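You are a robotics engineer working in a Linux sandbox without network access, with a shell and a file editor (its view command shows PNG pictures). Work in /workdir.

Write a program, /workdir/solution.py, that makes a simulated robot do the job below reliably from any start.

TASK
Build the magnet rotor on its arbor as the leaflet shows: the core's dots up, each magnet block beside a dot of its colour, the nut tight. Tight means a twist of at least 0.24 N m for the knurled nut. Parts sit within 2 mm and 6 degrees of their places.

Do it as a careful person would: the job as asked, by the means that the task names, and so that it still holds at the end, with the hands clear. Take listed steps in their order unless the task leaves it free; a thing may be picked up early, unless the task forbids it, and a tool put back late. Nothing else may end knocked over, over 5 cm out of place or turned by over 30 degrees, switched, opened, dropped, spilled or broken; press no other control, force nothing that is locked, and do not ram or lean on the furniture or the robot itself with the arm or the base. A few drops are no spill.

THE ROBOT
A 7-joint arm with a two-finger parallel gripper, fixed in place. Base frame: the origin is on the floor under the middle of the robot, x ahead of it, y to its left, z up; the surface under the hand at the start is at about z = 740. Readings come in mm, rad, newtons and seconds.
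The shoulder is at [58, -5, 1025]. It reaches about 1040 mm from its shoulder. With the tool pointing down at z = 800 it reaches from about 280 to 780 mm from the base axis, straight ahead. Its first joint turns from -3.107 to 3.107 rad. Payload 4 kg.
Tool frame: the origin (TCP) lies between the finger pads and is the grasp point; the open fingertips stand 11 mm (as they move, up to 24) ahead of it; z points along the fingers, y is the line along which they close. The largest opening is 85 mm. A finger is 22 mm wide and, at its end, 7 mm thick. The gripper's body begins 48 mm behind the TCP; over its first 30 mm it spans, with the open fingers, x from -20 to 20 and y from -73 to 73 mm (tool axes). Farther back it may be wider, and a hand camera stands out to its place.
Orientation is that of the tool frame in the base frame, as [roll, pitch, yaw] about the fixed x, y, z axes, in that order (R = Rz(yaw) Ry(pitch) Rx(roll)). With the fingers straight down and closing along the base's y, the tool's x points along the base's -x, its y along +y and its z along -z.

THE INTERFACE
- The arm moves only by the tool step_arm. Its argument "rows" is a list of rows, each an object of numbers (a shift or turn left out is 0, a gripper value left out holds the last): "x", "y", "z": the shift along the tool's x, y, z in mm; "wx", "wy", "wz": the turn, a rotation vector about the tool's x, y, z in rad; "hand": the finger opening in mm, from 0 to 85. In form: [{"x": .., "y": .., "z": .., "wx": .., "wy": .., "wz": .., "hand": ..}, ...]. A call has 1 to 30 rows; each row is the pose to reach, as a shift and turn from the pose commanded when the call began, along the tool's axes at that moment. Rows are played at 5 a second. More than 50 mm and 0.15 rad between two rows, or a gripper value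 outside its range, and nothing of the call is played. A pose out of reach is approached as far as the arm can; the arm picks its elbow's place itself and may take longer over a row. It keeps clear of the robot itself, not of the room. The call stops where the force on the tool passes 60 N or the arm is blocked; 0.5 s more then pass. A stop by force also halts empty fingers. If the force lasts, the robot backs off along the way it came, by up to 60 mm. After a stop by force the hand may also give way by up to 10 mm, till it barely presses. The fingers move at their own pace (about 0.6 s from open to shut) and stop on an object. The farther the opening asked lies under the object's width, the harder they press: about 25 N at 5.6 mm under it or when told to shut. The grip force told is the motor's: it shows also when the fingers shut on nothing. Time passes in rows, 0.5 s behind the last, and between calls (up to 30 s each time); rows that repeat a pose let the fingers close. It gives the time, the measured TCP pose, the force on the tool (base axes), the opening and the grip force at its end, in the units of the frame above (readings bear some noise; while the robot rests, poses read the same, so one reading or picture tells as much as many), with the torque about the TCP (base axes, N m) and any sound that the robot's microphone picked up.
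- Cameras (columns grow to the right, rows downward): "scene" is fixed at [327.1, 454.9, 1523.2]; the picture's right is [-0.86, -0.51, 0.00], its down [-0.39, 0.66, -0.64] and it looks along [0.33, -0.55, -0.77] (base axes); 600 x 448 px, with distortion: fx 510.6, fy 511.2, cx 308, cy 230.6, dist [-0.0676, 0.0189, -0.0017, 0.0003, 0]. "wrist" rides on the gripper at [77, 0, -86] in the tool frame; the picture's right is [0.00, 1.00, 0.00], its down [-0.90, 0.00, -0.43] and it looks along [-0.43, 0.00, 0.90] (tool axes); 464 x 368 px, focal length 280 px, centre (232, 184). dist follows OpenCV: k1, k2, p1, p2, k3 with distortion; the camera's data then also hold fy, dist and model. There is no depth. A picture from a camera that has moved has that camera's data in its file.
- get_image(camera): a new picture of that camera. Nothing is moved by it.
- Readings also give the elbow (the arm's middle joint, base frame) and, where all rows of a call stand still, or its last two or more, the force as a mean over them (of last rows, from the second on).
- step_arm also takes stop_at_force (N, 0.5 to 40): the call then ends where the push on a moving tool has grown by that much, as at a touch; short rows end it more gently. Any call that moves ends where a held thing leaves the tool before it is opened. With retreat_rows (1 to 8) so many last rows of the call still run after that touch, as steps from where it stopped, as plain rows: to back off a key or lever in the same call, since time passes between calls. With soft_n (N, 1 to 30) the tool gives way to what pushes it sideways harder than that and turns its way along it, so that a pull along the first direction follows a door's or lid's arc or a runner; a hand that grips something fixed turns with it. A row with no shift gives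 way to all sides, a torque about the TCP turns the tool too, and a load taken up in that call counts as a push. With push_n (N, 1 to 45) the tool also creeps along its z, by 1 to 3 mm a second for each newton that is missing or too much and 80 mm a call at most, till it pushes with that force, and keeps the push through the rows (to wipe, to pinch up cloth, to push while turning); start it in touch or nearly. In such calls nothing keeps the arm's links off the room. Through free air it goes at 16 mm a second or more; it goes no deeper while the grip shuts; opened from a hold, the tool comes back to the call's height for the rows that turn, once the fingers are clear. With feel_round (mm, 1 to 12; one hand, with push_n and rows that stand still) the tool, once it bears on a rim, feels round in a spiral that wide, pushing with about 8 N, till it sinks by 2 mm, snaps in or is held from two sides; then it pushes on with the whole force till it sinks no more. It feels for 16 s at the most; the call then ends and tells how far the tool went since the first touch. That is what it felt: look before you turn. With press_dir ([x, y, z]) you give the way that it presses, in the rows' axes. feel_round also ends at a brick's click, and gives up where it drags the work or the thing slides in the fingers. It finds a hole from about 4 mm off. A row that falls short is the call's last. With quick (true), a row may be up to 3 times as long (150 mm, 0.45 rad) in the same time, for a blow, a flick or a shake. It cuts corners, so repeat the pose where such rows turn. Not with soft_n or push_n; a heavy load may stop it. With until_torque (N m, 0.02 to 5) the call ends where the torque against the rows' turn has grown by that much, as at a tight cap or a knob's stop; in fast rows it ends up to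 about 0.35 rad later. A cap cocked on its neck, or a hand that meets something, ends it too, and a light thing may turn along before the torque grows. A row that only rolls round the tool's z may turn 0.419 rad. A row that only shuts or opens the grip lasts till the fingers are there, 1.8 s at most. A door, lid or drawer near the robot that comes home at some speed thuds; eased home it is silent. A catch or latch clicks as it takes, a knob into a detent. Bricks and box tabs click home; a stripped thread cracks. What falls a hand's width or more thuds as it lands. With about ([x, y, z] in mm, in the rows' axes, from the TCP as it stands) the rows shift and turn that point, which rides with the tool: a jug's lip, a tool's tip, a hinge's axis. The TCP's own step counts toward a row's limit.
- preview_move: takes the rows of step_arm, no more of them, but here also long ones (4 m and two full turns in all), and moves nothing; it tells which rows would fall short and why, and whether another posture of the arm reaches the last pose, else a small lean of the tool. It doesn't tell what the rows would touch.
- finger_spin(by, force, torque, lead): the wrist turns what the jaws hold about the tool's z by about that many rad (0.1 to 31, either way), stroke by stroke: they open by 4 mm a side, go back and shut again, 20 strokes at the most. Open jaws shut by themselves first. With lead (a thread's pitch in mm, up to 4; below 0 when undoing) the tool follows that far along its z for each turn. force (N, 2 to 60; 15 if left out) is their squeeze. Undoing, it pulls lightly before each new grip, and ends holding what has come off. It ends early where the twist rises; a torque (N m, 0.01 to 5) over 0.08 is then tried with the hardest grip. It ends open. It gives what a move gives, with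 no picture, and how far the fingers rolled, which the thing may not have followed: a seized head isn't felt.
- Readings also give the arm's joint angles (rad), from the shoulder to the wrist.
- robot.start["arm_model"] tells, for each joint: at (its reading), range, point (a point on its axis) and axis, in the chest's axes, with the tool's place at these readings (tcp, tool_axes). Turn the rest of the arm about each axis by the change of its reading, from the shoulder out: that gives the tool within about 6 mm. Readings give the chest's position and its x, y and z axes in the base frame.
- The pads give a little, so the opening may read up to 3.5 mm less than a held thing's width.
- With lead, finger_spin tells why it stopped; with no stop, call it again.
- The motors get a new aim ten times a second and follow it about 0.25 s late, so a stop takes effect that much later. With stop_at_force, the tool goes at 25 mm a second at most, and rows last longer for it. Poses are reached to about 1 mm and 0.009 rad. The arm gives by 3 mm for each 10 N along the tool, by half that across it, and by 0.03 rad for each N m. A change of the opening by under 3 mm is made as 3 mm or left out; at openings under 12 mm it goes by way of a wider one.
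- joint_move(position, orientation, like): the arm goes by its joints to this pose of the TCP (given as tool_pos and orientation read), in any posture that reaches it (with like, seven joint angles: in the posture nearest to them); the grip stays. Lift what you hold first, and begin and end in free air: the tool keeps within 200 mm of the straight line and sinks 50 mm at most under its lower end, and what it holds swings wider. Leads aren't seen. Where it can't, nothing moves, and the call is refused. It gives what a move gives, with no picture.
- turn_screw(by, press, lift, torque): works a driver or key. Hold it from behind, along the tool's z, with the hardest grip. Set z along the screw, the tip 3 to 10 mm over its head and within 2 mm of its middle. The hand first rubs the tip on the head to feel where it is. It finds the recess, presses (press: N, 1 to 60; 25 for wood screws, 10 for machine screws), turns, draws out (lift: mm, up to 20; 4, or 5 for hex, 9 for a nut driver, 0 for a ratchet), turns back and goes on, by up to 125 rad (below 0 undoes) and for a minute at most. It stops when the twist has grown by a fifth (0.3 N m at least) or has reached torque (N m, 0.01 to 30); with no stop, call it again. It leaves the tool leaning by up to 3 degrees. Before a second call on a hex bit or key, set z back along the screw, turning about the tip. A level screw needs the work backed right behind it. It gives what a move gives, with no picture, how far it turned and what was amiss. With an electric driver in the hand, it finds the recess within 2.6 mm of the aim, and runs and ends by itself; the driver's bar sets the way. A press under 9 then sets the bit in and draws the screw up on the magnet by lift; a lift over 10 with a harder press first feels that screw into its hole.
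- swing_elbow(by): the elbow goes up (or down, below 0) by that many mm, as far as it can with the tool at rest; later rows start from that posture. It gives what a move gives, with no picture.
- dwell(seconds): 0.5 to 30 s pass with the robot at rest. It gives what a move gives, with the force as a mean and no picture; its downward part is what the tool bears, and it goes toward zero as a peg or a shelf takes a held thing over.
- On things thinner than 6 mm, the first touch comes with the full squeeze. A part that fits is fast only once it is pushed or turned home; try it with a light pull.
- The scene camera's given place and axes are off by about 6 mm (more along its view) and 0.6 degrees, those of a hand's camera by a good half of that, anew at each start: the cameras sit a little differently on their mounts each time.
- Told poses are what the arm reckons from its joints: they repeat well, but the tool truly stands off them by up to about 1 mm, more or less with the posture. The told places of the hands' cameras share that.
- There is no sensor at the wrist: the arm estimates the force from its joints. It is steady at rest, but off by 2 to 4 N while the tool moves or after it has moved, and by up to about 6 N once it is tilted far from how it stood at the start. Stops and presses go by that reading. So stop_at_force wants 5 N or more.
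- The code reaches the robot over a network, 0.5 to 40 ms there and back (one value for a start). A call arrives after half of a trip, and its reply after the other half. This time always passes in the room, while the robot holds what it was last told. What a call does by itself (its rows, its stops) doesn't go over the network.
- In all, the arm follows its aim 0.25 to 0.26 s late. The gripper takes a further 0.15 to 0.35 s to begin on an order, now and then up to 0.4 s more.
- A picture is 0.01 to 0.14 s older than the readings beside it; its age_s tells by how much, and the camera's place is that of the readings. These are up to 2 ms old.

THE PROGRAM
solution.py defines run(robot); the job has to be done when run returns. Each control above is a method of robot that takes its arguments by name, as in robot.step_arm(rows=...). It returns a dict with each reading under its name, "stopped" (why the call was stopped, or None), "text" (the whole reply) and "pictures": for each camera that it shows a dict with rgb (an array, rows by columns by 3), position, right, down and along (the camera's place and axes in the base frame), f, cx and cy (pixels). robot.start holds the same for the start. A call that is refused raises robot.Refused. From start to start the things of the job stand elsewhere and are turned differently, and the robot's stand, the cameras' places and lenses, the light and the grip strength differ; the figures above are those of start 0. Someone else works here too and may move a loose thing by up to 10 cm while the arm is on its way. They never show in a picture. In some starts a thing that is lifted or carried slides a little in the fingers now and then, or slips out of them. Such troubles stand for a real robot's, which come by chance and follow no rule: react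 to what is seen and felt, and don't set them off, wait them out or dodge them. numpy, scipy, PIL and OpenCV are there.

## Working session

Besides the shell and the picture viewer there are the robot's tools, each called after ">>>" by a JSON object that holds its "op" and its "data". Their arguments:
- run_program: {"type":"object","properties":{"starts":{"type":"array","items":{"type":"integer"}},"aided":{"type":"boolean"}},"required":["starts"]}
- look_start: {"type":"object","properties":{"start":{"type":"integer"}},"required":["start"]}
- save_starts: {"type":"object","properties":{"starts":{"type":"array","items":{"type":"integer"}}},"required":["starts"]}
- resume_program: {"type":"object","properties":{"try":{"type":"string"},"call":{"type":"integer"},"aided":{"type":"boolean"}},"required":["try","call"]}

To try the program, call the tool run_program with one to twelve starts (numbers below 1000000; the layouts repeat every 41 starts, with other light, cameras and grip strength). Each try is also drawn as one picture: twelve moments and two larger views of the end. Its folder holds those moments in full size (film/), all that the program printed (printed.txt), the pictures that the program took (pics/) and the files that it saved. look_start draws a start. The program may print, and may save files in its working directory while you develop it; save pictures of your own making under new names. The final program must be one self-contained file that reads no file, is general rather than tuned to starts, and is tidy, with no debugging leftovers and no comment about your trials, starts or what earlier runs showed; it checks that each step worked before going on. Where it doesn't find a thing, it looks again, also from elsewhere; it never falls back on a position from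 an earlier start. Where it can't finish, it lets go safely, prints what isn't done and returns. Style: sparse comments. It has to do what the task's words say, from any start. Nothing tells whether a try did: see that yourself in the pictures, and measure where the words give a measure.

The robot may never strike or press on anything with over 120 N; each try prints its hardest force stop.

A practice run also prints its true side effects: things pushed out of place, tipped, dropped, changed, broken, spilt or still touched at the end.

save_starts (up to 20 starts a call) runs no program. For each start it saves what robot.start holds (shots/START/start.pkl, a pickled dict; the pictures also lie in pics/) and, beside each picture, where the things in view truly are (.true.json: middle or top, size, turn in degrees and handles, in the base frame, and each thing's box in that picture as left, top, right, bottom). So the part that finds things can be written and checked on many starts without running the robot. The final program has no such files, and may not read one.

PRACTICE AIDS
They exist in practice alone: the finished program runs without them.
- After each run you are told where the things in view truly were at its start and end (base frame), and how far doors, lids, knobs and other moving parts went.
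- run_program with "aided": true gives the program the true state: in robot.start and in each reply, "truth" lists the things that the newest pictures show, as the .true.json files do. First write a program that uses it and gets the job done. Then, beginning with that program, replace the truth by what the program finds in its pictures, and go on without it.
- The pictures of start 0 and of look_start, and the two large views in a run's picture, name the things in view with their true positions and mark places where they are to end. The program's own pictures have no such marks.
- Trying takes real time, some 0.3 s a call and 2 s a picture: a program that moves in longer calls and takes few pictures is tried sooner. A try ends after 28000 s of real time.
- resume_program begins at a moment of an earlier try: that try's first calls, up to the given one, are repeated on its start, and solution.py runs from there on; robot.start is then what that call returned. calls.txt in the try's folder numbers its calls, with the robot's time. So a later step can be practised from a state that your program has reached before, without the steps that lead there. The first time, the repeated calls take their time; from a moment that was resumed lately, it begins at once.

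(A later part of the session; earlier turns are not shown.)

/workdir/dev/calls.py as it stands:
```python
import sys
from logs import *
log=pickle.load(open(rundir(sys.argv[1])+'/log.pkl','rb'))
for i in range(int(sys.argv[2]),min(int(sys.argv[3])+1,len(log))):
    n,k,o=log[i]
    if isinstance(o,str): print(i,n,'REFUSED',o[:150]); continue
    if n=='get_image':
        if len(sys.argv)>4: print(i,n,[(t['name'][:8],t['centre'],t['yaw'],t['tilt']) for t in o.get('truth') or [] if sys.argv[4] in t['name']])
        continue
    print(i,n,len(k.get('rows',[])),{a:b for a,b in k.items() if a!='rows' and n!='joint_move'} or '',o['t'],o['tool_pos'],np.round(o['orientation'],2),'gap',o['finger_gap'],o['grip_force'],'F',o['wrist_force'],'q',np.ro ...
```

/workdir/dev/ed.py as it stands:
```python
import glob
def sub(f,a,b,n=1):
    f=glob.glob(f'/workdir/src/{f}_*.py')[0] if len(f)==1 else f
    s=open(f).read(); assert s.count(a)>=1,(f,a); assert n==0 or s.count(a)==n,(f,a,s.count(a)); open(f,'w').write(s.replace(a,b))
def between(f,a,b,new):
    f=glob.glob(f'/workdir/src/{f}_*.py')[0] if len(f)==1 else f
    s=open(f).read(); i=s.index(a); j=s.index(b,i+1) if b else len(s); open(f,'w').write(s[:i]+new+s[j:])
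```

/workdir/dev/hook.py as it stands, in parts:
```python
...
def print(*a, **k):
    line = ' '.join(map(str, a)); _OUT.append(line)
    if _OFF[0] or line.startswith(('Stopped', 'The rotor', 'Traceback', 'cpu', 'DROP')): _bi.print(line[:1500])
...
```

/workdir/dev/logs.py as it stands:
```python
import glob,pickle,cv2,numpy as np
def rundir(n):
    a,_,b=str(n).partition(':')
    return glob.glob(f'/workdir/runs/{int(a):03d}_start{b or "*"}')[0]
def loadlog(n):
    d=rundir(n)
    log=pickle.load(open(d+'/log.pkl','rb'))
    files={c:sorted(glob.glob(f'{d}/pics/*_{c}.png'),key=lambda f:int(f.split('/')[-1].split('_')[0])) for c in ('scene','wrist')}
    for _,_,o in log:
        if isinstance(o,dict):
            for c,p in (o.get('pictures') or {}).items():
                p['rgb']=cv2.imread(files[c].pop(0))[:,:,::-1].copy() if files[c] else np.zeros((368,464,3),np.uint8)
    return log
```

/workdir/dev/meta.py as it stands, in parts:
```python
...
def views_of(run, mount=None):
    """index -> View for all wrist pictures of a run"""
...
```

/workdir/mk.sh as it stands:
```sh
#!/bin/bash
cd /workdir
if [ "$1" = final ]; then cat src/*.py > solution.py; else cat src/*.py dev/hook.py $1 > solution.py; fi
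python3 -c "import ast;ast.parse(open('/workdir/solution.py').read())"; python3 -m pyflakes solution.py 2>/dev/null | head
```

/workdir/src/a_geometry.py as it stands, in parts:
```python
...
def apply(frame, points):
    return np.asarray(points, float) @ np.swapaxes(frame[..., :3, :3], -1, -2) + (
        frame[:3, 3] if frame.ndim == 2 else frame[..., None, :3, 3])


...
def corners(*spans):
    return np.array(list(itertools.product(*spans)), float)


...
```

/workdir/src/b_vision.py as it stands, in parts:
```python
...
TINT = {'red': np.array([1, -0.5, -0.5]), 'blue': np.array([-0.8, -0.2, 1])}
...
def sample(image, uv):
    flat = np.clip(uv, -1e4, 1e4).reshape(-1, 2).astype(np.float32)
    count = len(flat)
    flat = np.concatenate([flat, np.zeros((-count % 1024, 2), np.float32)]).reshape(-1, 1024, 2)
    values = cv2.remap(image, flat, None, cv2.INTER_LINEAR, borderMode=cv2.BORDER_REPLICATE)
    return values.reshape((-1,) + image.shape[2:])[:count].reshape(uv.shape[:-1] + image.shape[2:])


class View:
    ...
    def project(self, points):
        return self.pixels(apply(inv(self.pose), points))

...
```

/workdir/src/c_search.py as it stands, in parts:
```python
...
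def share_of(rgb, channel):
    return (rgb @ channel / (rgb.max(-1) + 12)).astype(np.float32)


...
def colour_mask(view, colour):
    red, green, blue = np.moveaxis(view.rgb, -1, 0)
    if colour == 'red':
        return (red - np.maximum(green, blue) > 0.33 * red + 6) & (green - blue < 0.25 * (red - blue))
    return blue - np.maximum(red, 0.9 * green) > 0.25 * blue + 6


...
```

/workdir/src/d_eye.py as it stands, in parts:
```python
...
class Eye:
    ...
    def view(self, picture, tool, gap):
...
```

```bash
cd /workdir && cat src/c_search.py src/d_eye.py src/e_arm.py src/f_reach.py
```

```text
# ---------------------------------------------------------------- finding things

Sighting = namedtuple('Sighting', 'kind pose score')


def band(step, inner, outer, size=None):
    span = both_ways(size or outer, step)
    x, y = np.meshgrid(span, span)
    return ((np.hypot(x, y) >= inner) & (np.hypot(x, y) <= outer)).astype(np.float32), np.arctan2(y, x)


def band_mean(image, valid, step, inner, outer):
    """The mean of image in a ring round each pixel, and the share of that ring that is in view."""
    kernel = band(step, inner, outer)[0]
    seen = cv2.filter2D(valid, -1, kernel / kernel.sum())
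    return cv2.filter2D(image * valid, -1, kernel / kernel.sum()) / np.maximum(seen, 0.05), seen


def peaks_of(score, least, distance, most=6):
    score = np.nan_to_num(score).astype(np.float32)
    found = []
    while len(found) < most and score.max() > least:
        row, column = np.unravel_index(score.argmax(), score.shape)
        found.append((row, column, float(score[row, column])))
        cv2.circle(score, (int(column), int(row)), int(distance), -1, -1)
    return found


def share_of(rgb, channel):
    return (rgb @ channel / (rgb.max(-1) + 12)).astype(np.float32)


def log_grey(rgb):
    return np.log(rgb.mean(-1) + 10).astype(np.float32)


def ring_map(rgb, valid, step):
    red, green, blue = np.moveaxis(rgb, -1, 0)
    brass = np.clip((np.minimum(red, 1.6 * green) - blue) / (red + 12) / 0.35, 0, 1)
    inside, seen = band_mean(brass, valid, step, 11, 25)
    return (inside - band_mean(brass, valid, step, 32, 40)[0]
            - 0.25 * band_mean(brass, valid, step, 0, 5)[0]) * (seen > 0.55), None


def core_map(rgb, valid, step):
    """The strength and turn of the pattern of alternating red and blue dots."""
    tint = share_of(rgb, np.array([1, 0, -1]))
    tint = (tint - band_mean(tint, valid, step, 0, 20)[0]) * valid
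    kernel, angle = band(step, 12, 19)
    kernel /= kernel.sum()
    wave = sum(part * cv2.filter2D(tint, -1, (kernel * f(4 * angle)).astype(np.float32))
               for part, f in ((1, np.cos), (1j, np.sin)))
    power = np.sqrt(np.maximum(cv2.filter2D(tint ** 2, -1, kernel), 0))
    return 2 * np.abs(wave) / (power + 0.02), np.angle(wave) / 4 - SLOT_ANGLES[0]


def dark_map(rgb, valid, step, inside, outside):
    grey = log_grey(rgb)
    dark, seen = band_mean(grey, valid, step, *inside)
    light, seen_around = band_mean(grey, valid, step, *outside)
    uneven = np.sqrt(np.maximum(band_mean(grey ** 2, valid, step, *outside)[0] - light ** 2, 0))
    coloured = band_mean((np.ptp(rgb, axis=-1) / (rgb.max(-1) + 30)).astype(np.float32), valid, step, *inside)[0]
    return (np.minimum(light - dark, 1.6) - uneven - 2 * np.maximum(coloured - 0.15, 0)) * (
        (seen > 0.7) & (seen_around > 0.4))


def nut_map(rgb, valid, step):
    return dark_map(rgb, valid, step, (0, 14), (23, 30)), None


def fallen_core_map(rgb, valid, step):
    return dark_map(rgb, valid, step, (0, 30), (55, 65)), None


SPOTTERS = [('core', core_map, 0.85, 30), ('ring', ring_map, 0.4, 7), ('nut', nut_map, 0.7, 7),
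            ('core', fallen_core_map, 0.3, 20)]


def spot_parts(view, spotter, centre, half, step=1.5):
    """Places where a ring, core or nut seems to stand at the level of centre."""
    kind, finder, least, level = spotter
    rgb, valid, points = view.from_above(centre + Z * level, half, step)
    score, turn = finder(rgb, valid, step)
    return [Sighting(kind, upright(points[row, column] + Z * (HEIGHT[kind] / 2 - level),
                                   0 if turn is None else turn[row, column]), value)
            for row, column, value in peaks_of(score, least, 40 / step)]


def colour_mask(view, colour):
    red, green, blue = np.moveaxis(view.rgb, -1, 0)
    if colour == 'red':
        return (red - np.maximum(green, blue) > 0.33 * red + 6) & (green - blue < 0.25 * (red - blue))
    return blue - np.maximum(red, 0.9 * green) > 0.25 * blue + 6


def spot_blocks(view, colour, z):
    """Patches of this colour that have about a block's size, as places at height z."""
    mask = (colour_mask(view, colour) * view.open).astype(np.uint8)
    _, _, stats, middles = cv2.connectedComponentsWithStats(mask)
    found = []
    for area, uv in zip(stats[1:, cv2.CC_STAT_AREA], middles[1:]):
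        point = view.at_height(uv, z)
        size = area * (norm(point - view.pose[:3, 3]) / view.f) ** 2
        if area >= 6 and 45 < size < 1100 and norm(point[:2]) < 1100:
            found.append(Sighting(colour, upright(point), size))
    return found


def spot_plates(view, table):
    """Likely poses of the arbor's plate, up to quarter turns, the best first."""
    step = 4.0
    rgb, valid, points = view.from_above(np.array([0, 0, table + PLATE_TOP]), 1000, step)
    score = dark_map(rgb, valid, step, (0, 52), (80, 96)) * (np.abs(norm(points[..., :2], axis=-1) - 600) < 330)
    found = []
    for row, column, _ in peaks_of(score, 0.05, 70 / step, 8):
        frame = upright(points[row, column] - Z * PLATE_TOP)
        scale = view.f / norm(view.pose[:3, 3] - frame[:3, 3])
        frame, _ = best_pose(view, poses_near(frame, both_ways(24, 3), both_ways(24, 3), yaws=both_ways(0.78, 0.078)),
                             plate_outline, width=max(1.5, 3 * scale), full=40)
        frame, _ = fit(view, frame, plate_outline, [5, 5, 5, 0, 0, 0.1], (2 + 4 * scale, 3, 2, 1.5))
        found.append(Sighting('plate', frame, best_pose(view, [frame], plate_outline, width=1.5, full=30)[1]))
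    return sorted((s for s in found if s.score > 0.3), key=lambda s: -s.score)


def spot_leaflet(view, centre):
    """The pose of the leaflet near centre and how well its white face shows there."""
    light = cv2.morphologyEx(np.log(view.rgb.min(-1) + 10), cv2.MORPH_CLOSE, np.ones((9, 9), np.uint8))
    light = cv2.GaussianBlur(light, (0, 0), 2)
    edge = leaflet_outline(None)
    points = np.stack([edge.points[::2] + side * 16 * edge.rising[::2] for side in (1, -1)])

    def best_of(frames):
        frames = frames[np.sum(frames[:, :3, :3] @ [0.88, 0, 0.47] * (view.pose[:3, 3] - frames[:, :3, 3]), 1) > 0]
        inside, outside = [view.pixels(apply(inv(view.pose) @ frames, side)) for side in points]
        seen = sample(view.frame, inside) * sample(view.frame, outside)
        score = np.mean(seen * np.tanh((sample(light, inside) - sample(light, outside)) / 0.2), 1)
        return frames[score.argmax()], score.max()

    coarse = [best_of(poses_near(upright(centre), both_ways(500, 20), both_ways(500, 20), yaws=yaws))
              for yaws in around(48).reshape(6, 8).T]
    frame, score = max((best_of(poses_near(frame, both_ways(20, 5), both_ways(20, 5), yaws=both_ways(0.1, 0.02)))
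                        for frame, _ in coarse), key=lambda found: found[1])
    return fit(view, frame, leaflet_outline, [15, 15, 4, 0, 0, 0.05], (6, 4, 3, 2))[0], score


def key_direction(views, plate):
    """The yaw of the plate's side that bears the label, toward which the key faces."""
    shaft = apply(plate, np.r_[cylinder(24, PLATE_TOP, SHOULDER), cylinder(11, SHOULDER, STUD_TOP + 2)])
    label = corners(np.linspace(37, 47, 8), np.linspace(-26, 26, 50), [PLATE_TOP])
    lettering = [[] for _ in range(4)]
    for view in views:
        free = view.without([shaft], 0).open
        for side, angle in zip(lettering, around(4)):
            uv = view.project(apply(plate @ upright((0, 0, 0), angle), label))
            grey = log_grey(sample(view.rgb, uv))[sample(free, uv) > 0.99]
            if len(grey) > 0.3 * len(label):
                side.append(np.percentile(grey, 92) - np.percentile(grey, 30))
    return yaw_of(plate) + around(4)[np.argmax([np.median(side or [0]) for side in lettering])]


def turn_to_keyway(view, kind, frame):
    """The part's pose turned so that x points to the keyway."""
    turns, channel = (around(240), BRASS) if kind == 'ring' else (around(4), GREY)
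    frames = np.array([frame @ upright((0, 0, 0), turn) for turn in turns])
    top = HEIGHT[kind] / 2
    notch, solid = corners((8.3, 9.0), (-1.2, 0, 1.2), [top]), corners((8.3, 9.0), (-3.6, 3.6), [top])
    notch, solid = [(sample(view.rgb, view.pixels(apply(inv(view.pose) @ frames, points))) @ channel).mean(1)
                    for points in (notch, solid)]
    scores = edge_scores(view, frames, keyway(top, channel), 1.0, 60) + (solid - notch) / (solid.mean() + 10)
    return frames[scores.argmax()]


def measure_part(view, kind, guess):
    """The exact pose of a ring, core or nut that stands about at guess, or None."""
    shape = PLAIN_OUTLINES[kind]
    frame, _ = best_pose(view, poses_near(guess, both_ways(5, 1), both_ways(5, 1)), shape, width=2)
    frame, share = fit(view, frame, shape, [3, 3, 0.5, 0.003, 0.003, 0.1 * (kind == 'core')])
    if kind != 'nut':
        frame, share = fit(view, turn_to_keyway(view, kind, frame), KEYED_OUTLINES[kind],
                           [1, 1, 0.5, 0.003, 0.003, 0.05], (2, 1.5, 1.5))
    return frame if share > (0.45 if kind == 'nut' else 0.55) else None


def shows_colour(view, colour, frame):
    """Whether the picture has this colour where a block in this pose would show its upper end."""
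    points = apply(frame, corners((-1, 1), (-4, 0, 4), (3, 7, 11)))
    return sample(colour_mask(view, colour).astype(np.float32), view.project(points)).mean() > 0.3


def measure_block(view, colour, guess, lowest, turn=None):
    """The exact pose of a block that stands about at guess and is seen down to lowest, or None."""
    scale = view.f / norm(view.pose[:3, 3] - guess[:3, 3])
    rough = [best_pose(view, poses_near(guess, both_ways(3.5, 0.7), both_ways(3.5, 0.7), yaws=[yaw]),
                       lambda eye: block_outline(eye, TINT[colour], lowest), width=max(1.2, 0.7 * scale), full=50)
             for yaw in ([0] if turn else around(48)[:24])]
    frame, share = fit(view, max(rough, key=lambda found: found[1])[0], lambda eye: block_outline(eye, ANY, lowest),
                       [2, 2, 0.2, 0.004, 0.004, turn or 0.1], (2.5, 2, 1.5, 1.5))
    return frame if share > 0.55 and shows_colour(view, colour, frame) else None


def confirm(view, kind, frame):
    """The pose of a part, a little refined, if it is still there; else None."""
    shape = KEYED_OUTLINES[kind] if kind in RADIUS and stands(frame) else any_outline(kind)
    frame, share = fit(view, frame, shape, [1, 1, 0.3, 0.005, 0.005, 0.02], (3, 2, 1.5, 1.5))
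    there = share > 0.3 if kind in RADIUS else share > 0.15 and shows_colour(view, kind, frame)
    return frame if there else None


def measure_on_shaft(view, kind, plate, lowest):
    """The pose of a ring, core or nut that sits on the arbor at this height or above, or None."""
    shape, heights = PLAIN_OUTLINES[kind], np.arange(lowest - 2, STUD_TOP + HEIGHT[kind] / 2 + 2, 0.7)
    yaws = both_ways(np.pi / 4, 0.05) if kind == 'core' else [0]
    frame, _ = best_pose(view, poses_near(plate, zs=heights, yaws=yaws), shape, width=1.5)
    frame, share = fit(view, frame, shape, [0.3, 0.3, 2, 0.01, 0.01, 0.05 * (kind == 'core')], (3, 2, 1.5, 1.5))
    return frame if share > 0.5 else None


def slot_pose(core, slot):
    """The pose of a block that sits in this slot."""
    return core @ upright(SLOT_RADIUS * spokes(SLOT_ANGLES[slot]), SLOT_ANGLES[slot])


def block_level(view, core, slot):
    """How far the block in this slot stands above the core's face; None if the slot is empty."""
    frames = poses_near(slot_pose(core, slot) @ upright(BLOCK[2] * Z), zs=np.arange(-1, 30, 0.5))
    tint = TINT[slot_colour(slot)]
    inside = corners((-1.2, 0, 1.2), np.linspace(-5, 5, 5), [0])
    filled = share_of(sample(view.rgb, view.pixels(apply(inv(view.pose) @ frames, inside))), tint).mean(1) > 0.2
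    scores = edge_scores(view, frames, rectangle(2.1, 6.6, (4, 8), 1, -1, tint), 1.0, 60) * filled
    return float(frames[scores.argmax(), 2, 3] - core[2, 3] - BLOCK[2]) if scores.max() > 0.25 else None


def measure_held(view, kind, grip):
    """The pose in the tool's frame of a part that was gripped at grip and may have slid a little, or None."""
    shape = KEYED_OUTLINES.get(kind, any_outline(kind))
    spread = [1.5, 0.3, 1.5, 0.006, 0.01, 0.03] if kind in RADIUS else [0.3, 0.2, 0.1, 0.006, 0.012, 0.01]
    for reaches in (4, 2.5, 1.5, 1.5), (12, 8, 5, 3, 2, 1.5):
        frame, share = fit(view, view.tool @ grip, shape, spread, reaches, view.tool[:3, :3], held=True)
        if share > (0.5 if kind in RADIUS else 0.35):
            return inv(view.tool) @ frame
        spread = [4, 0.3, 4, 0.01, 0.15, 0.05]
    return None


# ---------------------------------------------------------------- parts that have fallen

def attitudes(kind):
    """Turns that cover the ways in which a part may lie."""
    if kind in COLOURS:
        tilts, rolls = ((0, 1), (0.5, 9), (0.9, 14), (1.25, 18), (np.pi / 2, 24)), around(12)[:6]
    else:
        tilts, rolls = ((0, 1), (0.2, 7), (0.42, 12), (0.7, 16), (1.0, 20), (np.pi / 2, 32)), [0]
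    return [rotation(Z * yaw) @ rotation(Y * tilt) @ rotation(Z * roll) for tilt, count in tilts
            for yaw in around(count) if tilt < 1.5 or yaw < 3.1 for roll in rolls]


def colour_centre(views, colour, near):
    """The point, within a hand's width of near, at which most views show this colour; or None."""
    points = near + corners(both_ways(60, 2), both_ways(60, 2), np.arange(2, STUD_TOP, 2))
    votes = sum(sample(cv2.GaussianBlur(colour_mask(view, colour) * view.open, (0, 0), 6), view.project(points))
                for view in views)
    return points[votes.argmax()] if votes.max() > 0.6 else None


def dot_pattern(views, core):
    """The strength and phase, as a complex number, of the dots on the face toward the core's +z."""
    angles = around(64)
    points = apply(core, HEIGHT['core'] / 2 * Z + DOT_RADIUS * spokes(angles))
    tints = [share_of(sample(view.rgb, view.project(points)), np.array([1, 0, -1]))
             for view in views if apply(inv(core), view.pose[:3, 3])[2] > 40]
    return np.mean(np.array(tints) * np.exp(4j * angles)) if tints else 0.04


def locate(views, kind, places, is_free):
    """The pose of a part that lies in any way with its middle (a block) or foot at one of the places, or None."""
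    shape, rough = any_outline(kind), []
    clear = [view.brightened() if kind in ('core', 'nut') else view for view in views]
    for turn in attitudes(kind):
        frames = np.repeat(pose(turn=turn)[None], len(places), 0)
        frames[:, :3, 3] = places + (kind in RADIUS) * Z * (hull_of(kind) @ turn[2]).max()
        middle, frames = pose(frames[:, :3, 3].mean(0), turn), frames[is_free(frames, 5)]
        if len(frames):
            scores = sum(edge_scores(view, frames, shape(apply(inv(middle), view.pose[:3, 3])), 2.5, 40)
                         for view in clear)
            rough.append((frames[scores.argmax()], scores.max()))
    rough.sort(key=lambda found: -found[1])
    # Each of the best places gets a few tries, so that one false place cannot take them all.
    rough = [frame for k, (frame, _) in enumerate(rough)
             if sum(apart(frame, better) < 10 for better, _ in rough[:k]) < (5 if kind in RADIUS else 10)]
    fits = [fit_all(clear, frame, shape, [4, 4, 4, 0.2, 0.2, 0.2], (5, 4, 3, 2, 1.5, 1.5)) for frame in rough[:12]]
    fits = [found for found in fits if is_free(found[0][None], 3)[0]]
    if not fits:
        return None
    frame, shares = max(fits, key=lambda found: sum(found[1]))
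    if sorted(shares)[-2] < 0.5:
        return None
    sides = [frame, frame @ pose(turn=np.pi * X)]
    if kind != 'core':
        return min(sides, key=tilt_of)
    frame = max(sides, key=lambda side: abs(dot_pattern(views, side)))
    return frame @ upright((0, 0, 0), np.angle(dot_pattern(views, frame)) / 4 - SLOT_ANGLES[0])


# ---------------------------------------------------------------- the hand's camera

MOUNT = pose([77, 0, -86], rotation(-0.445 * Y) @ rotation(np.pi / 2 * Z))
MOUNT_SPREAD = np.array([3, 3, 5, 0.008, 0.008, 0.008])


def finger_bodies(gap):
    """Corners of convex bodies that hold the fingers and the palm, in the tool's frame."""
    tip, half = fingertip(gap) - 3, gap / 2
    bodies = [corners((-20, 28), (-45, 45), (-85, -64))]
    for s in (1, -1):
        bodies += [corners((-11, 11), (s * half, s * (half + 8)), (tip, tip - 37)),
                   np.r_[corners((-13, 13), (s * (half + 2), s * (half + 14)), [tip - 22]),
                         corners((-19, 19), (s * 8, s * 76), [-70])]]
    return bodies


def rough_mount(view, gap):
    """The camera's place on the hand, as the open finger pads show it."""
    span = both_ways(12, 1.0)
    tool, _ = best_pose(view, poses_near(view.pose @ inv(MOUNT), span, span, span), lambda eye: pad_outline(gap),
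                        held=True)
    return inv(tool) @ view.pose


def calibrate(views, gap, plate):
    """Finds how the camera sits on the hand, and the arbor's pose, from views of plate and finger pads."""
    def sightings(x):
        to_camera = inv(nudged(MOUNT, x[:6], MOUNT[:3, :3]))
        return ([(view, to_camera @ inv(view.tool) @ nudged(plate, x[6:]), plate_outline, False) for view in views]
                + [(view, to_camera, lambda eye: pad_outline(gap), True) for view in views[:2]])

    start = np.r_[(inv(MOUNT) @ inv(views[0].tool) @ views[0].pose)[:3, 3], np.zeros(9)]
    x, shares = adjust(sightings, np.r_[MOUNT_SPREAD, 10, 10, 3, 0.002, 0.002, 0.05], (5, 4, 3, 2, 1.5, 1.5), start)
    return nudged(MOUNT, x[:6], MOUNT[:3, :3]), nudged(plate, x[6:]), shares[:len(views)]


class Eye:
    def __init__(self):
        self.mount, self.biases = MOUNT, []

    def view(self, picture, tool, gap):
        # The camera's told axes are finer than the tool's, but off by a constant turn.
        view = View(picture)
        hand = view.pose @ inv(MOUNT)
        self.biases.append(rotation_vector(hand @ inv(tool)))
        view.tool = pose(tool[:3, 3], rotation(-np.mean(self.biases, 0)) @ hand[:3, :3])
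        view.pose = view.tool @ self.mount
        return view.without([apply(view.tool, body) for body in finger_bodies(gap)], 3)


# ---------------------------------------------------------------- the arm

DOWN = np.diag([1.0, -1.0, -1.0])
SCATTER = np.diag([0.25, 0.25, 0.5, 0.003, 0.003, 0.003]) ** 2


def straight(start, end, stride, turn=0.13):
    step = offset(start, end)
    count = int(max(norm(step[:3]) / stride, norm(step[3:]) / turn)) + 1
    return [nudged(start, step * (k + 1) / count) for k in range(count)]


class Arm:
    """Plays tool poses and keeps an estimate of the commanded pose, to which all rows refer."""

    def __init__(self, robot):
        self.robot = robot
        self.restart(robot.start)

    def call(self, control, **arguments):
        try:
            return getattr(self.robot, control)(**arguments)
        except self.robot.Refused as refusal:
            raise Trouble(f'the robot refused: {refusal}') from refusal

    def read(self, reply):
        self.gap, self.squeeze, self.stopped = reply['finger_gap'], reply['grip_force'], reply['stopped']
        self.tool = pose(reply['tool_pos'], Rotation.from_euler('xyz', reply['orientation']).as_matrix())
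        self.roll = reply['joint angles'][6]

    def restart(self, reply):
        self.read(reply)
        self.aim, self.doubt = self.tool, 4 * SCATTER

    def work(self, control, **arguments):
        """Runs a control that moves the tool on its own."""
        self.restart(self.call(control, **arguments))

    def follow(self, target):
        lever = np.eye(6)
        lever[:3, 3:] = np.cross(np.eye(3), self.aim[:3, 3] - target[:3, 3])
        doubt = lever @ self.doubt @ lever.T + SCATTER / 50
        gain = doubt @ inv(doubt + SCATTER)
        self.aim, self.doubt = nudged(target, gain @ offset(target, self.tool)), doubt - gain @ doubt

    def play(self, frames, hand=None, **options):
        """Moves through the poses; True if the tool got to the last one."""
        for first in range(0, len(frames), 29):
            batch = list(frames[first:first + 29])
            rows = []
            for frame in batch + batch[-1:]:
                step = offset(np.eye(4), inv(self.aim) @ frame)
                rows.append(dict(zip(('x', 'y', 'z', 'wx', 'wy', 'wz'), map(float, step))))
                if hand is not None:
                    rows[-1]['hand'] = float(hand)
            reply = self.call('step_arm', rows=rows, **options)
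            self.read(reply)
            miss = offset(batch[-1], self.tool)
            if options and not self.stopped and 1.5 < norm(miss[:3]) < 9:
                self.aim = batch[-1]  # The tool bears on something and the arm gives.
            elif self.stopped or norm(miss[:3]) > 5 or norm(miss[3:]) > 0.04:
                self.restart(reply)
                return False
            else:
                self.follow(batch[-1])
        return True

    def feel(self, target, stride, force):
        """Moves straight toward target until something pushes back; gives the distance left."""
        way = unit(target[:3, 3] - self.aim[:3, 3])
        self.play(straight(self.aim, target, stride), stop_at_force=force)
        return float((target[:3, 3] - self.tool[:3, 3]) @ way)

    def set_hand(self, opening):
        self.read(self.call('step_arm', rows=[{'hand': float(np.clip(opening, 0, 85))}]))


# ---------------------------------------------------------------- where the hand can go

ROLL_LIMIT = 2.4
TRAVEL_HEIGHT = 52.0
STEEPEST = 1.05


def tool_pose(position, yaw, lean=(0, 0, 0)):
    """A tool that points down, with its camera toward yaw, then leant by a rotation vector."""
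    return pose(position, rotation(lean) @ rotation(Z * yaw) @ DOWN)


def hand_spheres(gap):
    tip, half = fingertip(gap), gap / 2
    spheres = [(85, 0, -98, 27), (-48, 0, -130, 28), (62, 28, -160, 28), (62, -28, -160, 28), (0, 0, -90, 40)]
    spheres += [(0, 0, z, 48) for z in (-140, -195, -250)]
    for s in (1, -1):
        spheres += [(x, s * (half + 3.6), tip - back, 3.6) for x in (-7.4, 0, 7.4) for back in (3.6, 13)]
        spheres += [(x, s * (half + 8), tip - 27, 8) for x in (-5, 5)]
        spheres += [(0, s * (half + 13), tip - 44, 15), (0, s * (0.4 * half + 36), -58, 22)]
    return np.array(spheres, float)


def solid(points):
    return np.unique(ConvexHull(points).equations.round(5), axis=0)


def distance_to(solids, points):
    return np.min([(points @ planes[:, :3].T + planes[:, 3]).max(-1) for planes in solids], 0)


class Reach:
    """The arm with its elbow up."""

    def __init__(self, start):
        model = start['arm_model']
        base, shoulder, _, elbow, _, wrist, _ = np.array(model['point'])
        self.shoulder = np.add(start['chest position'], [base[0], base[1], shoulder[2]])
        self.upper, self.fore, self.hand = norm(np.diff([shoulder, elbow, wrist, model['tcp']], axis=0), axis=1)

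    def bearing(self, point):
        return heading(point[:2] - self.shoulder[:2])

    def posture(self, frames):
        """For each tool pose: whether it is in easy reach, the wrist's roll, and points along the arm."""
        axis, side = frames[:, :3, 2], frames[:, :3, 0]
        wrist = frames[:, :3, 3] - self.hand * axis
        span = norm(wrist - self.shoulder, axis=1, keepdims=True)
        ahead = (wrist - self.shoulder) / span
        along = (self.upper ** 2 - self.fore ** 2 + span ** 2) / (2 * span)
        hub, left = self.shoulder + along * ahead, unit(np.cross(Z, ahead))
        out, up = np.sqrt(np.maximum(self.upper ** 2 - along ** 2, 0)), np.cross(ahead, left)
        forearm = unit(wrist - hub - out * up)
        bend = np.arccos(np.clip(np.sum(forearm * axis, 1), -1, 1))
        roll = np.arctan2(np.sum(np.cross(side, forearm) * axis, 1), np.sum(side * forearm, 1))
        outward = unit(ahead * [1, 1, 0])
        forearm_slope, tool_slope = [np.arctan2(np.sum(way * outward, 1), -way[:, 2]) for way in (forearm, axis)]
        fine = ((span[:, 0] > 290) & (span[:, 0] < self.upper + self.fore - 15)
                & (forearm_slope - tool_slope > 0.2) & (bend < 1.92))
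        # With the tool leant sideways or the wrist wound up, the arm may let its elbow sink to one side.
        sunk = np.clip(-np.sum(axis * left, 1) - 0.2 * roll, -1.3, 1.3)[:, None]
        links = [wrist]
        for elbow in hub + out * up, hub + out * (np.cos(sunk) * up + np.sin(sunk) * left):
            links += [self.shoulder + share * (elbow - self.shoulder) for share in (0.5, 0.67, 0.83)]
            links += [elbow + share * (wrist - elbow) for share in np.arange(0, 1, 0.2)]
        return fine, roll, np.stack(links, 1)

    def all_leant(self, frames, pivots):
        """The poses leant outward about the pivots, just enough to be in reach."""
        result, trial, far = frames.copy(), frames.copy(), np.arange(len(frames))
        axes = np.cross(unit((pivots - self.shoulder) * [1, 1, 0]), Z)
        for lean in np.arange(0, 1, 0.025):
            turns = Rotation.from_rotvec(axes[far] * lean).as_matrix()
            trial[far, :3, :3] = turns @ frames[far, :3, :3]
            trial[far, :3, 3] = pivots[far] + np.einsum('nij,nj->ni', turns, frames[far, :3, 3] - pivots[far])
            fine = self.posture(trial[far])[0]
            result[far[fine]], far = trial[far[fine]], far[~fine]
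            if not len(far):
                break
        return result

    def leant(self, frame):
        return self.all_leant(frame[None], frame[None, :3, 3])[0]

    def split(self, frame, roll=0.0):
        """Position, lean and yaw of a tool pose; the yaw is wound as near as can be to this wrist roll."""
        up = -frame[:3, 2]
        lean = unit(np.cross(Z, up)) * np.arccos(np.clip(up[2], -1, 1))
        near = self.bearing(frame[:3, 3]) + roll
        return np.r_[frame[:3, 3], lean, near + wrap(yaw_of(rotation(-lean) @ frame[:3, :3]) - near)]


def even_steps(stations, stride):
    """Stations, as Reach.split() gives them, at even distances along the line through the given ones."""
    steps = np.diff(stations, axis=0)
    sizes = np.maximum(norm(steps[:, :3], axis=1) / stride, (norm(steps[:, 3:6], axis=1) + np.abs(steps[:, 6])) / 0.13)
    marks = np.r_[0, np.cumsum(sizes)]
    wanted = np.linspace(0, marks[-1], int(marks[-1] + 0.98) + 1)
    return np.column_stack([np.interp(wanted, marks, values) for values in np.transpose(stations)])


def poses_at(stations):
    return np.array([tool_pose(station[:3], station[6], station[3:6]) for station in stations])
```

```bash
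cd /workdir/dev && cat hook.py | head -130; cat lib.py; cat pics.py
```

```text
# ================= development hook (not part of the solution)
import pickle as _pk, time as _tm, traceback as _tb, builtins as _bi
np.set_printoptions(suppress=True, precision=2, linewidth=200)
_OUT = []
def print(*a, **k):
    line = ' '.join(map(str, a)); _OUT.append(line)
    if _OFF[0] or line.startswith(('Stopped', 'The rotor', 'Traceback', 'cpu', 'DROP')): _bi.print(line[:1500])
_OFF = [False]
class _Rec:
    def __init__(s, r):
        s.r, s.log, s.start, s.Refused, s.t, s.truth = r, [], r.start, r.Refused, 0, {}
        s.log.append(('start', {}, s.pack(r.start)))
    def pack(s, o):
        o = dict(o)
        if o.get('pictures'):
            o['pictures'] = {c: dict(p, rgb=None) for c, p in o['pictures'].items()}
        return o
    def __getattr__(s, n):
        def f(**k):
            try: o = getattr(s.r, n)(**k)
            except s.Refused as e:
                print('REFUSED', n, e); s.log.append((n, k, str(e))); raise
            s.log.append((n, k, s.pack(o))); s.t = o.get('t', s.t); s.last = o
            if o.get('stopped') and 'as much as was asked' not in o['stopped']: print(f'   #{len(s.log)-1} {n} STOP', o['stopped'][:160], o['tool_pos'], o['finger_gap'])
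            snd = {a: b for a, b in o.items() if 'sound' in a or 'heard' in a}
            if snd: print(f'   #{len(s.log)-1} SOUND', snd)
            return o
        return f
def _fmt(v):
    if isinstance(v, np.ndarray) and v.shape == (4, 4): return f'<{v[:3,3].round(1)} y{np.degrees(yaw_of(v)):.1f} t{np.degrees(min(tilt_of(v), np.pi-tilt_of(v))):.1f}>'
    if isinstance(v, np.ndarray): return str(v.round(1)) if v.size < 8 else f'[{len(v)}]'
    if isinstance(v, Thing): return f'{v.kind}{_fmt(v.pose)}'
    if isinstance(v, Plan): return f'stage{v.stage} {_fmt(v.thing)} grasp{_fmt(v.grasp)} w{v.width} {"" if v.way[2] > 0.999 else v.way}'
    if isinstance(v, (list, tuple)): return '(' + ' '.join(map(_fmt, v)) + ')' if len(v) < 14 else f'[{len(v)}]'
    if isinstance(v, float): return f'{v:.2f}'
    if isinstance(v, (View, Job, Arm, Bench)) or callable(v): return ''
    return str(v)
_R = [None]
def _trace(owner, name, enter=False, args=True):
    f = owner[name] if isinstance(owner, dict) else getattr(owner, name)
    def g(*a, **k):
        tag = lambda: f'#{len(_R[0].log)-1} {_R[0].t:.0f}s {name} ' + (' '.join(filter(None, map(_fmt, a))) if args else '')
        if enter: print('==', tag())
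        try: r = f(*a, **k)
        except Trouble as e:
            if not getattr(e, 'told', 0): e.told = 1; print('!!', tag(), 'TROUBLE', e)
            raise
        if not enter: print('  ', tag(), '->', _fmt(r))
        return r
    if isinstance(owner, dict): owner[name] = g
    else: setattr(owner, name, g)
for _n in ('build', 'lay_down', 'survey', 'inspect', 'press_block'): _trace(Job, _n, True)
for _n in ('choose', 'is_in', 'find_arbor', 'spin', 'take'): _trace(Job, _n, args=_n != 'take')
for _n in ('measure_grip',): _trace(Job, _n, args=False)
for _n in ('remeasure', 'locate'): _trace(Bench, _n, args=False)
_lose = Bench.lose
def _ls(self, kind, point, doubt=ROUGH):
    import sys
    if sys._getframe(2).f_code.co_name != 'note': print('==', f'#{len(_R[0].log)-1} {_R[0].t:.0f}s lose', kind, point.round(1), doubt)
    _lose(self, kind, point, doubt)
Bench.lose = _ls
_trace(Arm, 'feel', args=False)
for _n in ('key_direction', 'calibrate', 'measure_on_shaft', 'confirm', 'plan_rest', 'block_level', 'measure_held'): _trace(globals(), _n, args=False)
_th = Bench.take_hint
def _take_hint(self, kind):
    h = _th(self, kind)
    if h: print('   hint', h.kind, h.point.round(), h.doubt)
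    return h
Bench.take_hint = _take_hint
_DROP = {}
_travel = Job.travel
def _tv(self, target, hand=None):
    if self.held and _DROP.get(self.held, 0) and _DROP['rng'].random() < _DROP[self.held] and _DROP['left'] > 0:
        fr = self.bench.route(self.arm.aim, target, self.arm.roll, self.arm.gap, self.load())
        if len(fr) > 5:
            k = int(_DROP['rng'].integers(1, len(fr))); _DROP['left'] -= 1
            self.arm.play(fr[:k]); self.check_hold()
            print('DROP', self.held, f'#{len(_R[0].log)}', _fmt(self.arm.tool @ self.grip))
            self.arm.play(fr[k:k + 2], min(85, self.arm.gap + 25)); self.arm.set_hand(0); self.check_hold()
    return _travel(self, target, hand)
Job.travel = _tv
_route = Bench.route
def _rt(self, start, end, roll, gap, load=()):
    fr = _route(self, start, end, roll, gap, load); p = np.array([f[:3, 3] for f in fr] or [end[:3, 3]])
    if p[:, 2].max() > max(start[2, 3], end[2, 3]) + 25: print('   route', _fmt(start), _fmt(end), 'top', p[:, 2].max().round(), 'len', norm(np.diff(p, axis=0), axis=1).sum().round())
    return fr
Bench.route = _rt
_note = Bench.note
def _nt(self, view):
    old = list(self.things); _note(self, view)
    f = lambda ts: ' '.join(f'{t.kind}{t.pose[:3,3].round().astype(int)}' for t in ts).replace('[ ', '[').replace('  ', ' ')
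    print(f'   #{len(_R[0].log)-1} note +', f([t for t in self.things if t not in old]), '-', f([t for t in old if t not in self.things]), 'hints', ' '.join(h.kind[:2] for h in self.hints), 'pockets', len(self.pockets))
Bench.note = _nt
_J = []
_init = Job.__init__
def _in(self, r): _init(self, r); _J.append(self)
Job.__init__ = _in
_run = run
def run(robot):
    _OFF[0] = type(robot).__name__ == 'Replay'; _R[0] = r = _Rec(robot); t = _tm.process_time()
    _DROP['rng'] = np.random.default_rng(int(abs(robot.start['tool_pos'][0] * 977 + robot.start['tool_pos'][1] * 131)) + _DROP.get('seed', 0)); _DROP.setdefault('left', 0)
    try: _run(r)
    except Exception: print(_tb.format_exc())
    print('cpu', round(_tm.process_time() - t), 'calls', len(r.log), 'pics', sum(l[0] == 'get_image' for l in r.log))
    if not _OFF[0]: _pk.dump(_J and (_J[0].eye.mount, _J[0].bench.plate), open('meta.pkl', 'wb')); _pk.dump(r.log, open('log.pkl', 'wb')); open('trace.txt', 'w').write('\n'.join(_OUT) + '\n')
_loc = Bench.locate
def _lc(self, views, kind, near):
    if not _OFF[0]:
        vs = [dict(v.__dict__, rgb=v.rgb.astype(np.float16), open=v.open.astype(bool), frame=v.frame.astype(bool)) for v in views]
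        b = dict(self.__dict__, reach=None, things=[(t.kind, t.pose) for t in self.things], hints=[], tried=[])
        truth = [t for l in _R[0].log[-8:] if not isinstance(l[2], str) for t in l[2].get('truth') or []]
        _pk.dump((b, vs, kind, near, truth), open(f'loc_{len(_R[0].log)-1}.pkl', 'wb'))
    return _loc(self, views, kind, near)
Bench.locate = _lc
import glob,pickle,json,sys,time
src=''.join(open(f).read() for f in sorted(glob.glob('/workdir/src/*.py')))
exec(compile(src,'sol','exec'))
np.set_printoptions(suppress=True,precision=2,linewidth=170)
def shot(s,cam='scene'):
    d=pickle.load(open(f'/workdir/shots/{s}/start.pkl','rb'))
    return View(d['pictures'][cam]),json.load(open(f'/workdir/shots/{s}/pics/000_{cam}.true.json'))['things'],d
def rec(eye,name):
    d=pickle.load(open(f'/workdir/runs/{name}.pkl','rb'))
    tool=pose(d['tool_pos'],Rotation.from_euler('xyz',d['orientation']).as_matrix())
    v=eye.view(d['pic'],tool,d['gap']); v.gap=d['gap']; v.truth=d.get('truth'); return v
def draw(v,items,scale=2,crop=None,mask=True,label=''):
    im=v.rgb[:,:,::-1].clip(0,255).astype(np.uint8).copy()
    if mask: im[(v.open<0.5)&(cv2.dilate(v.open,np.ones((3,3),np.uint8))>0.5)]=(255,0,255)
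    x0,y0,x1,y1=crop or (0,0,im.shape[1],im.shape[0])
    im=cv2.resize(im[y0:y1,x0:x1],None,fx=scale,fy=scale,interpolation=cv2.INTER_CUBIC)
    for frame,mk in items:
        e=mk(apply(inv(frame),v.pose[:3,3]))
        for u in v.project(apply(frame,e.points)):
            cv2.circle(im,tuple(np.round(((u-[x0,y0]+0.5)*scale-0.5)*16).astype(int).tolist()),14,(0,255,0),-1,cv2.LINE_AA,4)
    cv2.putText(im,label,(3,14),0,0.45,(0,255,255),1)
    return im
def tile(ims,cols,out='/workdir/pics/a.png'):
    h=max(i.shape[0] for i in ims);w=max(i.shape[1] for i in ims)
    W=np.zeros(((len(ims)+cols-1)//cols*h,cols*w,3),np.uint8)
    for k,i in enumerate(ims): W[(k//cols)*h:(k//cols)*h+i.shape[0],(k%cols)*w:(k%cols)*w+i.shape[1]]=i
    cv2.imwrite(out,W)
def pp(f): return f'{f[:3,3]} yaw {np.degrees(yaw_of(f)):.2f} tilt {np.degrees(tilt_of(f)):.2f}'
from logs import loadlog
# usage: pics.py run scale cols idx...   (call numbers of get_image; 'a-b' ranges)
import sys,glob,pickle,cv2,numpy as np
from logs import loadlog
log=loadlog(sys.argv[1])
sc,cols=float(sys.argv[2]),int(sys.argv[3]); ims=[]
for a in sys.argv[4:]:
    lo,hi=(map(int,a.split('-')) if '-' in a else (int(a),int(a)))
    for i in range(lo,min(hi+1,len(log))):
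        o=log[i][2]
        if isinstance(o,dict) and o.get('pictures'):
            for c,p in o['pictures'].items():
                im=p['rgb'][:,:,::-1]; im=cv2.resize(np.ascontiguousarray(im),(int(464*sc),int(368*sc)),interpolation=cv2.INTER_AREA if sc<1 else cv2.INTER_CUBIC)
                cv2.putText(im,f'#{i}',(3,14),0,0.5,(0,255,255),1); ims.append(im)
h,w=ims[0].shape[:2]; W=np.zeros(((len(ims)+cols-1)//cols*h,cols*w,3),np.uint8)
for k,i in enumerate(ims): W[(k//cols)*h:(k//cols)*h+h,(k%cols)*w:(k%cols)*w+w]=i
cv2.imwrite('/workdir/pics/a.png',W)
```

```bash
cd /workdir/dev && python3 calls.py 18:37 186 216 2>&1 | cut -c1-200; cat meta.py
```

```text
186 step_arm 17  315.9 [636.6, 282.5, 780.7] [3.14 0.1  1.18] gap 29.6 30.7 F [1.1, -0.2, -0.2] q [ 0.6  1.1  0.4  0.9 -0.3  1.3  0.9] 
187 step_arm 28 {'stop_at_force': 6} 319.2 [637.5, 283.0, 765.1] [3.14 0.1  1.18] gap 29.6 31.2 F [0.0, -0.3, 0.9] q [ 0.6  1.1  0.4  0.9 -0.4  1.2  0.9] stopped in row 14: the force on the tool chang
188 step_arm 1  320.3 [637.5, 283.0, 765.1] [3.14 0.1  1.18] gap 41.7 0.1 F [0.3, -0.2, 0.5] q [ 0.6  1.1  0.4  0.9 -0.4  1.2  0.9] 
189 step_arm 6  322.1 [637.5, 283.0, 815.3] [3.14 0.1  1.18] gap 41.7 0.0 F [0.1, -0.3, 0.2] q [ 0.6  1.1  0.4  0.9 -0.3  1.3  0.9] 
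190 step_arm 20  327.1 [627.1, 295.0, 802.5] [-3.14  0.6   2.75] gap 26.5 0.0 F [-1.6, 0.4, 1.5] q [1.  0.9 0.5 1.5 0.3 0.5 1.7] 
192 step_arm 2  328.1 [629.0, 294.8, 790.9] [3.14 0.59 2.74] gap 26.5 0.0 F [-0.8, -0.5, 1.0] q [1.  1.  0.5 1.5 0.3 0.5 1.7] 
193 step_arm 6 {'stop_at_force': 9} 329.8 [628.7, 294.7, 766.1] [-3.14  0.59  2.74] gap 26.5 0.0 F [-2.0, -0.7, 1.4] q [1.  1.  0.5 1.5 0.3 0.5 1.7] 
195 step_arm 5  331.4 [628.4, 293.9, 800.6] [-3.14  0.59  2.75] gap 26.5 0.1 F [-1.1, -0.2, 0.0] q [1.  0.9 0.5 1.5 0.3 0.5 1.7] 
196 step_arm 11  334.2 [641.8, 289.2, 929.9] [-3.14 -0.    2.25] gap 84.6 0.1 F [-0.4, -1.3, 0.8] q [ 0.5  0.9  0.2  0.8 -0.1  1.5  1.8] 
198 step_arm 6  336.4 [637.7, 292.0, 849.7] [-3.14  0.    2.22] gap 84.6 0.2 F [-0.3, -1.5, 0.8] q [ 0.5  1.   0.2  0.9 -0.2  1.3  1.8] 
200 step_arm 10  339.1 [638.2, 292.4, 849.9] [ 3.14 -0.    1.16] gap 84.6 0.0 F [-0.9, 0.2, 1.2] q [ 0.6  1.   0.4  0.9 -0.3  1.3  0.9] 
202 step_arm 12  342.1 [637.6, 292.4, 849.6] [-3.14 -0.   -0.23] gap 84.6 0.0 F [-0.3, 0.0, 0.1] q [ 0.7  1.   0.7  0.9 -0.6  1.3 -0.4] 
204 step_arm 10  344.7 [638.1, 292.2, 849.7] [-3.14  0.   -1.29] gap 84.6 0.1 F [-1.2, 0.9, -0.4] q [ 0.8  1.1  0.9  0.9 -0.7  1.4 -1.4] 
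206 step_arm 30  354.4 [630.3, 294.8, 820.4] [2.8  0.35 1.92] gap 26.5 0.0 F [-0.6, -0.2, 0.1] q [0.9 0.9 0.4 1.4 0.2 0.7 1.2] 
207 step_arm 8  356.6 [627.9, 296.2, 802.8] [-3.12  0.6   2.76] gap 26.5 0.1 F [-0.4, 0.0, 0.8] q [0.9 0.9 0.4 1.5 0.5 0.6 1.6] 
209 step_arm 2  357.6 [628.9, 294.9, 790.5] [-3.12  0.6   2.76] gap 26.5 0.1 F [-0.7, 0.4, 0.6] q [0.9 0.9 0.4 1.5 0.5 0.5 1.6] 
210 step_arm 6 {'stop_at_force': 9} 359.3 [629.2, 294.8, 767.0] [-3.12  0.6   2.76] gap 26.5 0.1 F [-1.0, 0.5, 0.8] q [0.9 1.  0.4 1.5 0.5 0.5 1.6] 
212 step_arm 5  360.9 [628.6, 295.6, 801.5] [-3.13  0.6   2.76] gap 26.5 0.1 F [-0.9, -1.0, -0.2] q [0.9 0.9 0.3 1.5 0.5 0.6 1.6] 
213 step_arm 11  363.7 [640.6, 289.3, 849.5] [3.14 0.   2.21] gap 85.0 0.0 F [-0.2, -0.7, 0.3] q [ 0.5  1.   0.   0.9 -0.   1.2  1.8] 
215 step_arm 10  366.3 [641.1, 289.3, 850.5] [ 3.14 -0.    1.16] gap 85.0 0.0 F [0.5, 0.2, -0.6] q [ 0.6  1.   0.2  0.9 -0.2  1.3  0.8] 
from lib import *
from logs import *
import os
def views_of(run, mount=None):
    """index -> View for all wrist pictures of a run"""
    log=loadlog(run); eye=Eye(); out={}; last=None
    f=rundir(run)+'/meta.pkl'
    if mount is None and os.path.exists(f): mount=pickle.load(open(f,'rb'))[0]
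    if mount is not None: eye.mount=mount
    for i,(n,k,o) in enumerate(log):
        if isinstance(o,str): continue
        if n!='get_image' and 'tool_pos' in o: last=o
        p=(o.get('pictures') or {}).get('wrist')
        if p is not None:
            tool=pose(last['tool_pos'],Rotation.from_euler('xyz',last['orientation']).as_matrix())
            v=eye.view(p,tool,last['finger_gap']); v.gap=last['finger_gap']; v.force=last['grip_force']; v.truth=o.get('truth') or []; out[i]=v
    return out,log
def meta(run): return pickle.load(open(rundir(run)+'/meta.pkl','rb'))
if __name__=='__main__':
    import re
    for d in sorted(glob.glob('/workdir/runs/01[34]_*')):
        run=d.split('/')[-1].replace('_start',':')
        V,log=views_of(run,MOUNT); m=rough_mount(V[0],V[0].gap)
        V,log=views_of(run,m); ks=sorted(V)[2:6]
        txt=open(d+'/printed.txt').read(); c=[float(x) for x in re.search(r'calibrate.*?> <\[(.*?)\]',txt).group(1).split()]
        yaw=float(re.search(r'key_direction  -> (\S+)',txt).group(1))
        mount,plate,sh=calibrate([V[k] for k in ks],V[ks[0]].gap,upright(c,yaw))
        pickle.dump((mount,upright(plate[:3,3],yaw_of(plate))),open(d+'/meta.pkl','wb')); print(run,mount[:3,3],pp(plate),np.round(sh,2))
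```

```bash
cd /workdir/dev && sed -n '/#186 /,/#232 /p' ../runs/018_start37/trace.txt | cut -c1-170 | head -50; python3 pics.py 18:37 1 3 191 194 208 211 
```

```text
(no output)
```

View /workdir/pics/a.png

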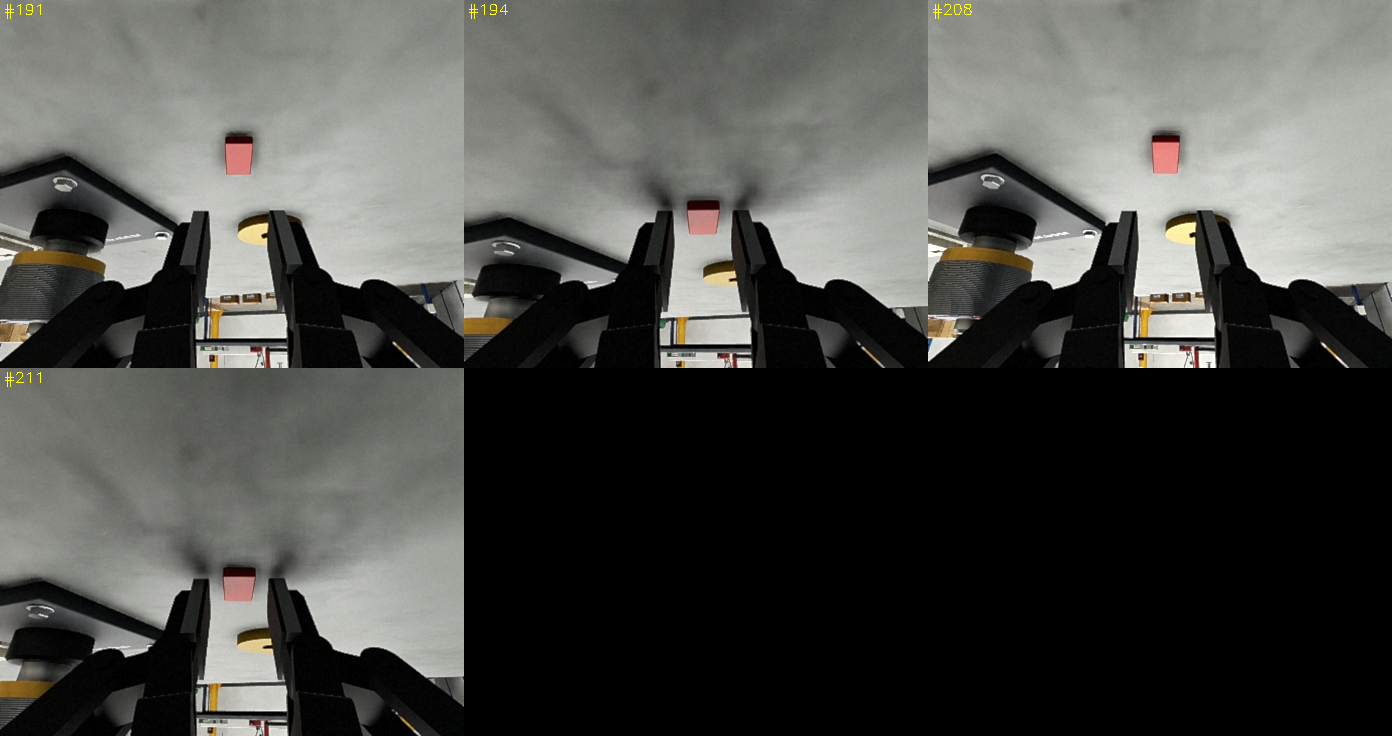

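```bash
cd /workdir/dev && cat > /tmp/t1.py <<'E'
import sys; sys.path.insert(0,'/workdir/dev')
from meta import *
V,log=views_of('18:37')
for k,(c,r) in {191:(238,160),194:(239,220),208:(238,160),211:(239,220)}.items():
    v=V[k]; p=v.rgb[r-5:r+5,c-5:c+5].reshape(-1,3).mean(0); print(k,p,(p[0]-p[1:].max()-6)/p[0],colour_mask(v,'red')[r-5:r+5,c-5:c+5].mean(), share_of(p,TINT['red']))
E
python3 /tmp/t1.py
```

```text
191 [216.49 123.8  123.21] 0.40045696 1.0 0.40696463
194 [192.65 132.38 133.92] 0.27370697 0.0 0.29073867
208 [236.24 136.38 135.44] 0.3973214 1.0 0.40417293
211 [187.9  128.44 130.05] 0.2759371 0.0 0.29343396
```

```bash
cd /workdir/dev && cat > /tmp/e.py <<'E'
import sys; sys.path.insert(0,'/workdir/dev')
from ed import *
sub('c', '''def colour_mask(view, colour):
    red, green, blue = np.moveaxis(view.rgb, -1, 0)
    if colour == 'red':
        return (red - np.maximum(green, blue) > 0.33 * red + 6) & (green - blue < 0.25 * (red - blue))
    return blue - np.maximum(red, 0.9 * green) > 0.25 * blue + 6
''', '''def colour_mask(view, colour, depth=1.0):
    red, green, blue = np.moveaxis(view.rgb, -1, 0)
    if colour == 'red':
        return (red - np.maximum(green, blue) > 0.33 * depth * red + 6) & (green - blue < 0.25 * (red - blue))
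    return blue - np.maximum(red, 0.9 * green) > 0.25 * depth * blue + 6
''')
sub('c', '''    """Whether the picture has this colour where a block in this pose would show its upper end."""
    points = apply(frame, corners((-1, 1), (-4, 0, 4), (3, 7, 11)))
    return sample(colour_mask(view, colour).astype(np.float32), view.project(points)).mean() > 0.3
''', '''    """Whether the picture has this colour, even paled by sheen, where a block in this pose has its upper end."""
    points = apply(frame, corners((-1, 1), (-4, 0, 4), (3, 7, 11)))
    return sample(colour_mask(view, colour, 0.55).astype(np.float32), view.project(points)).mean() > 0.3
''')
E
python3 /tmp/e.py; cd /workdir; ./mk.sh; grep -n "depth" src/c_search.py
```

```text
91:def colour_mask(view, colour, depth=1.0):
94:        return (red - np.maximum(green, blue) > 0.33 * depth * red + 6) & (green - blue < 0.25 * (red - blue))
95:    return blue - np.maximum(red, 0.9 * green) > 0.25 * depth * blue + 6
```

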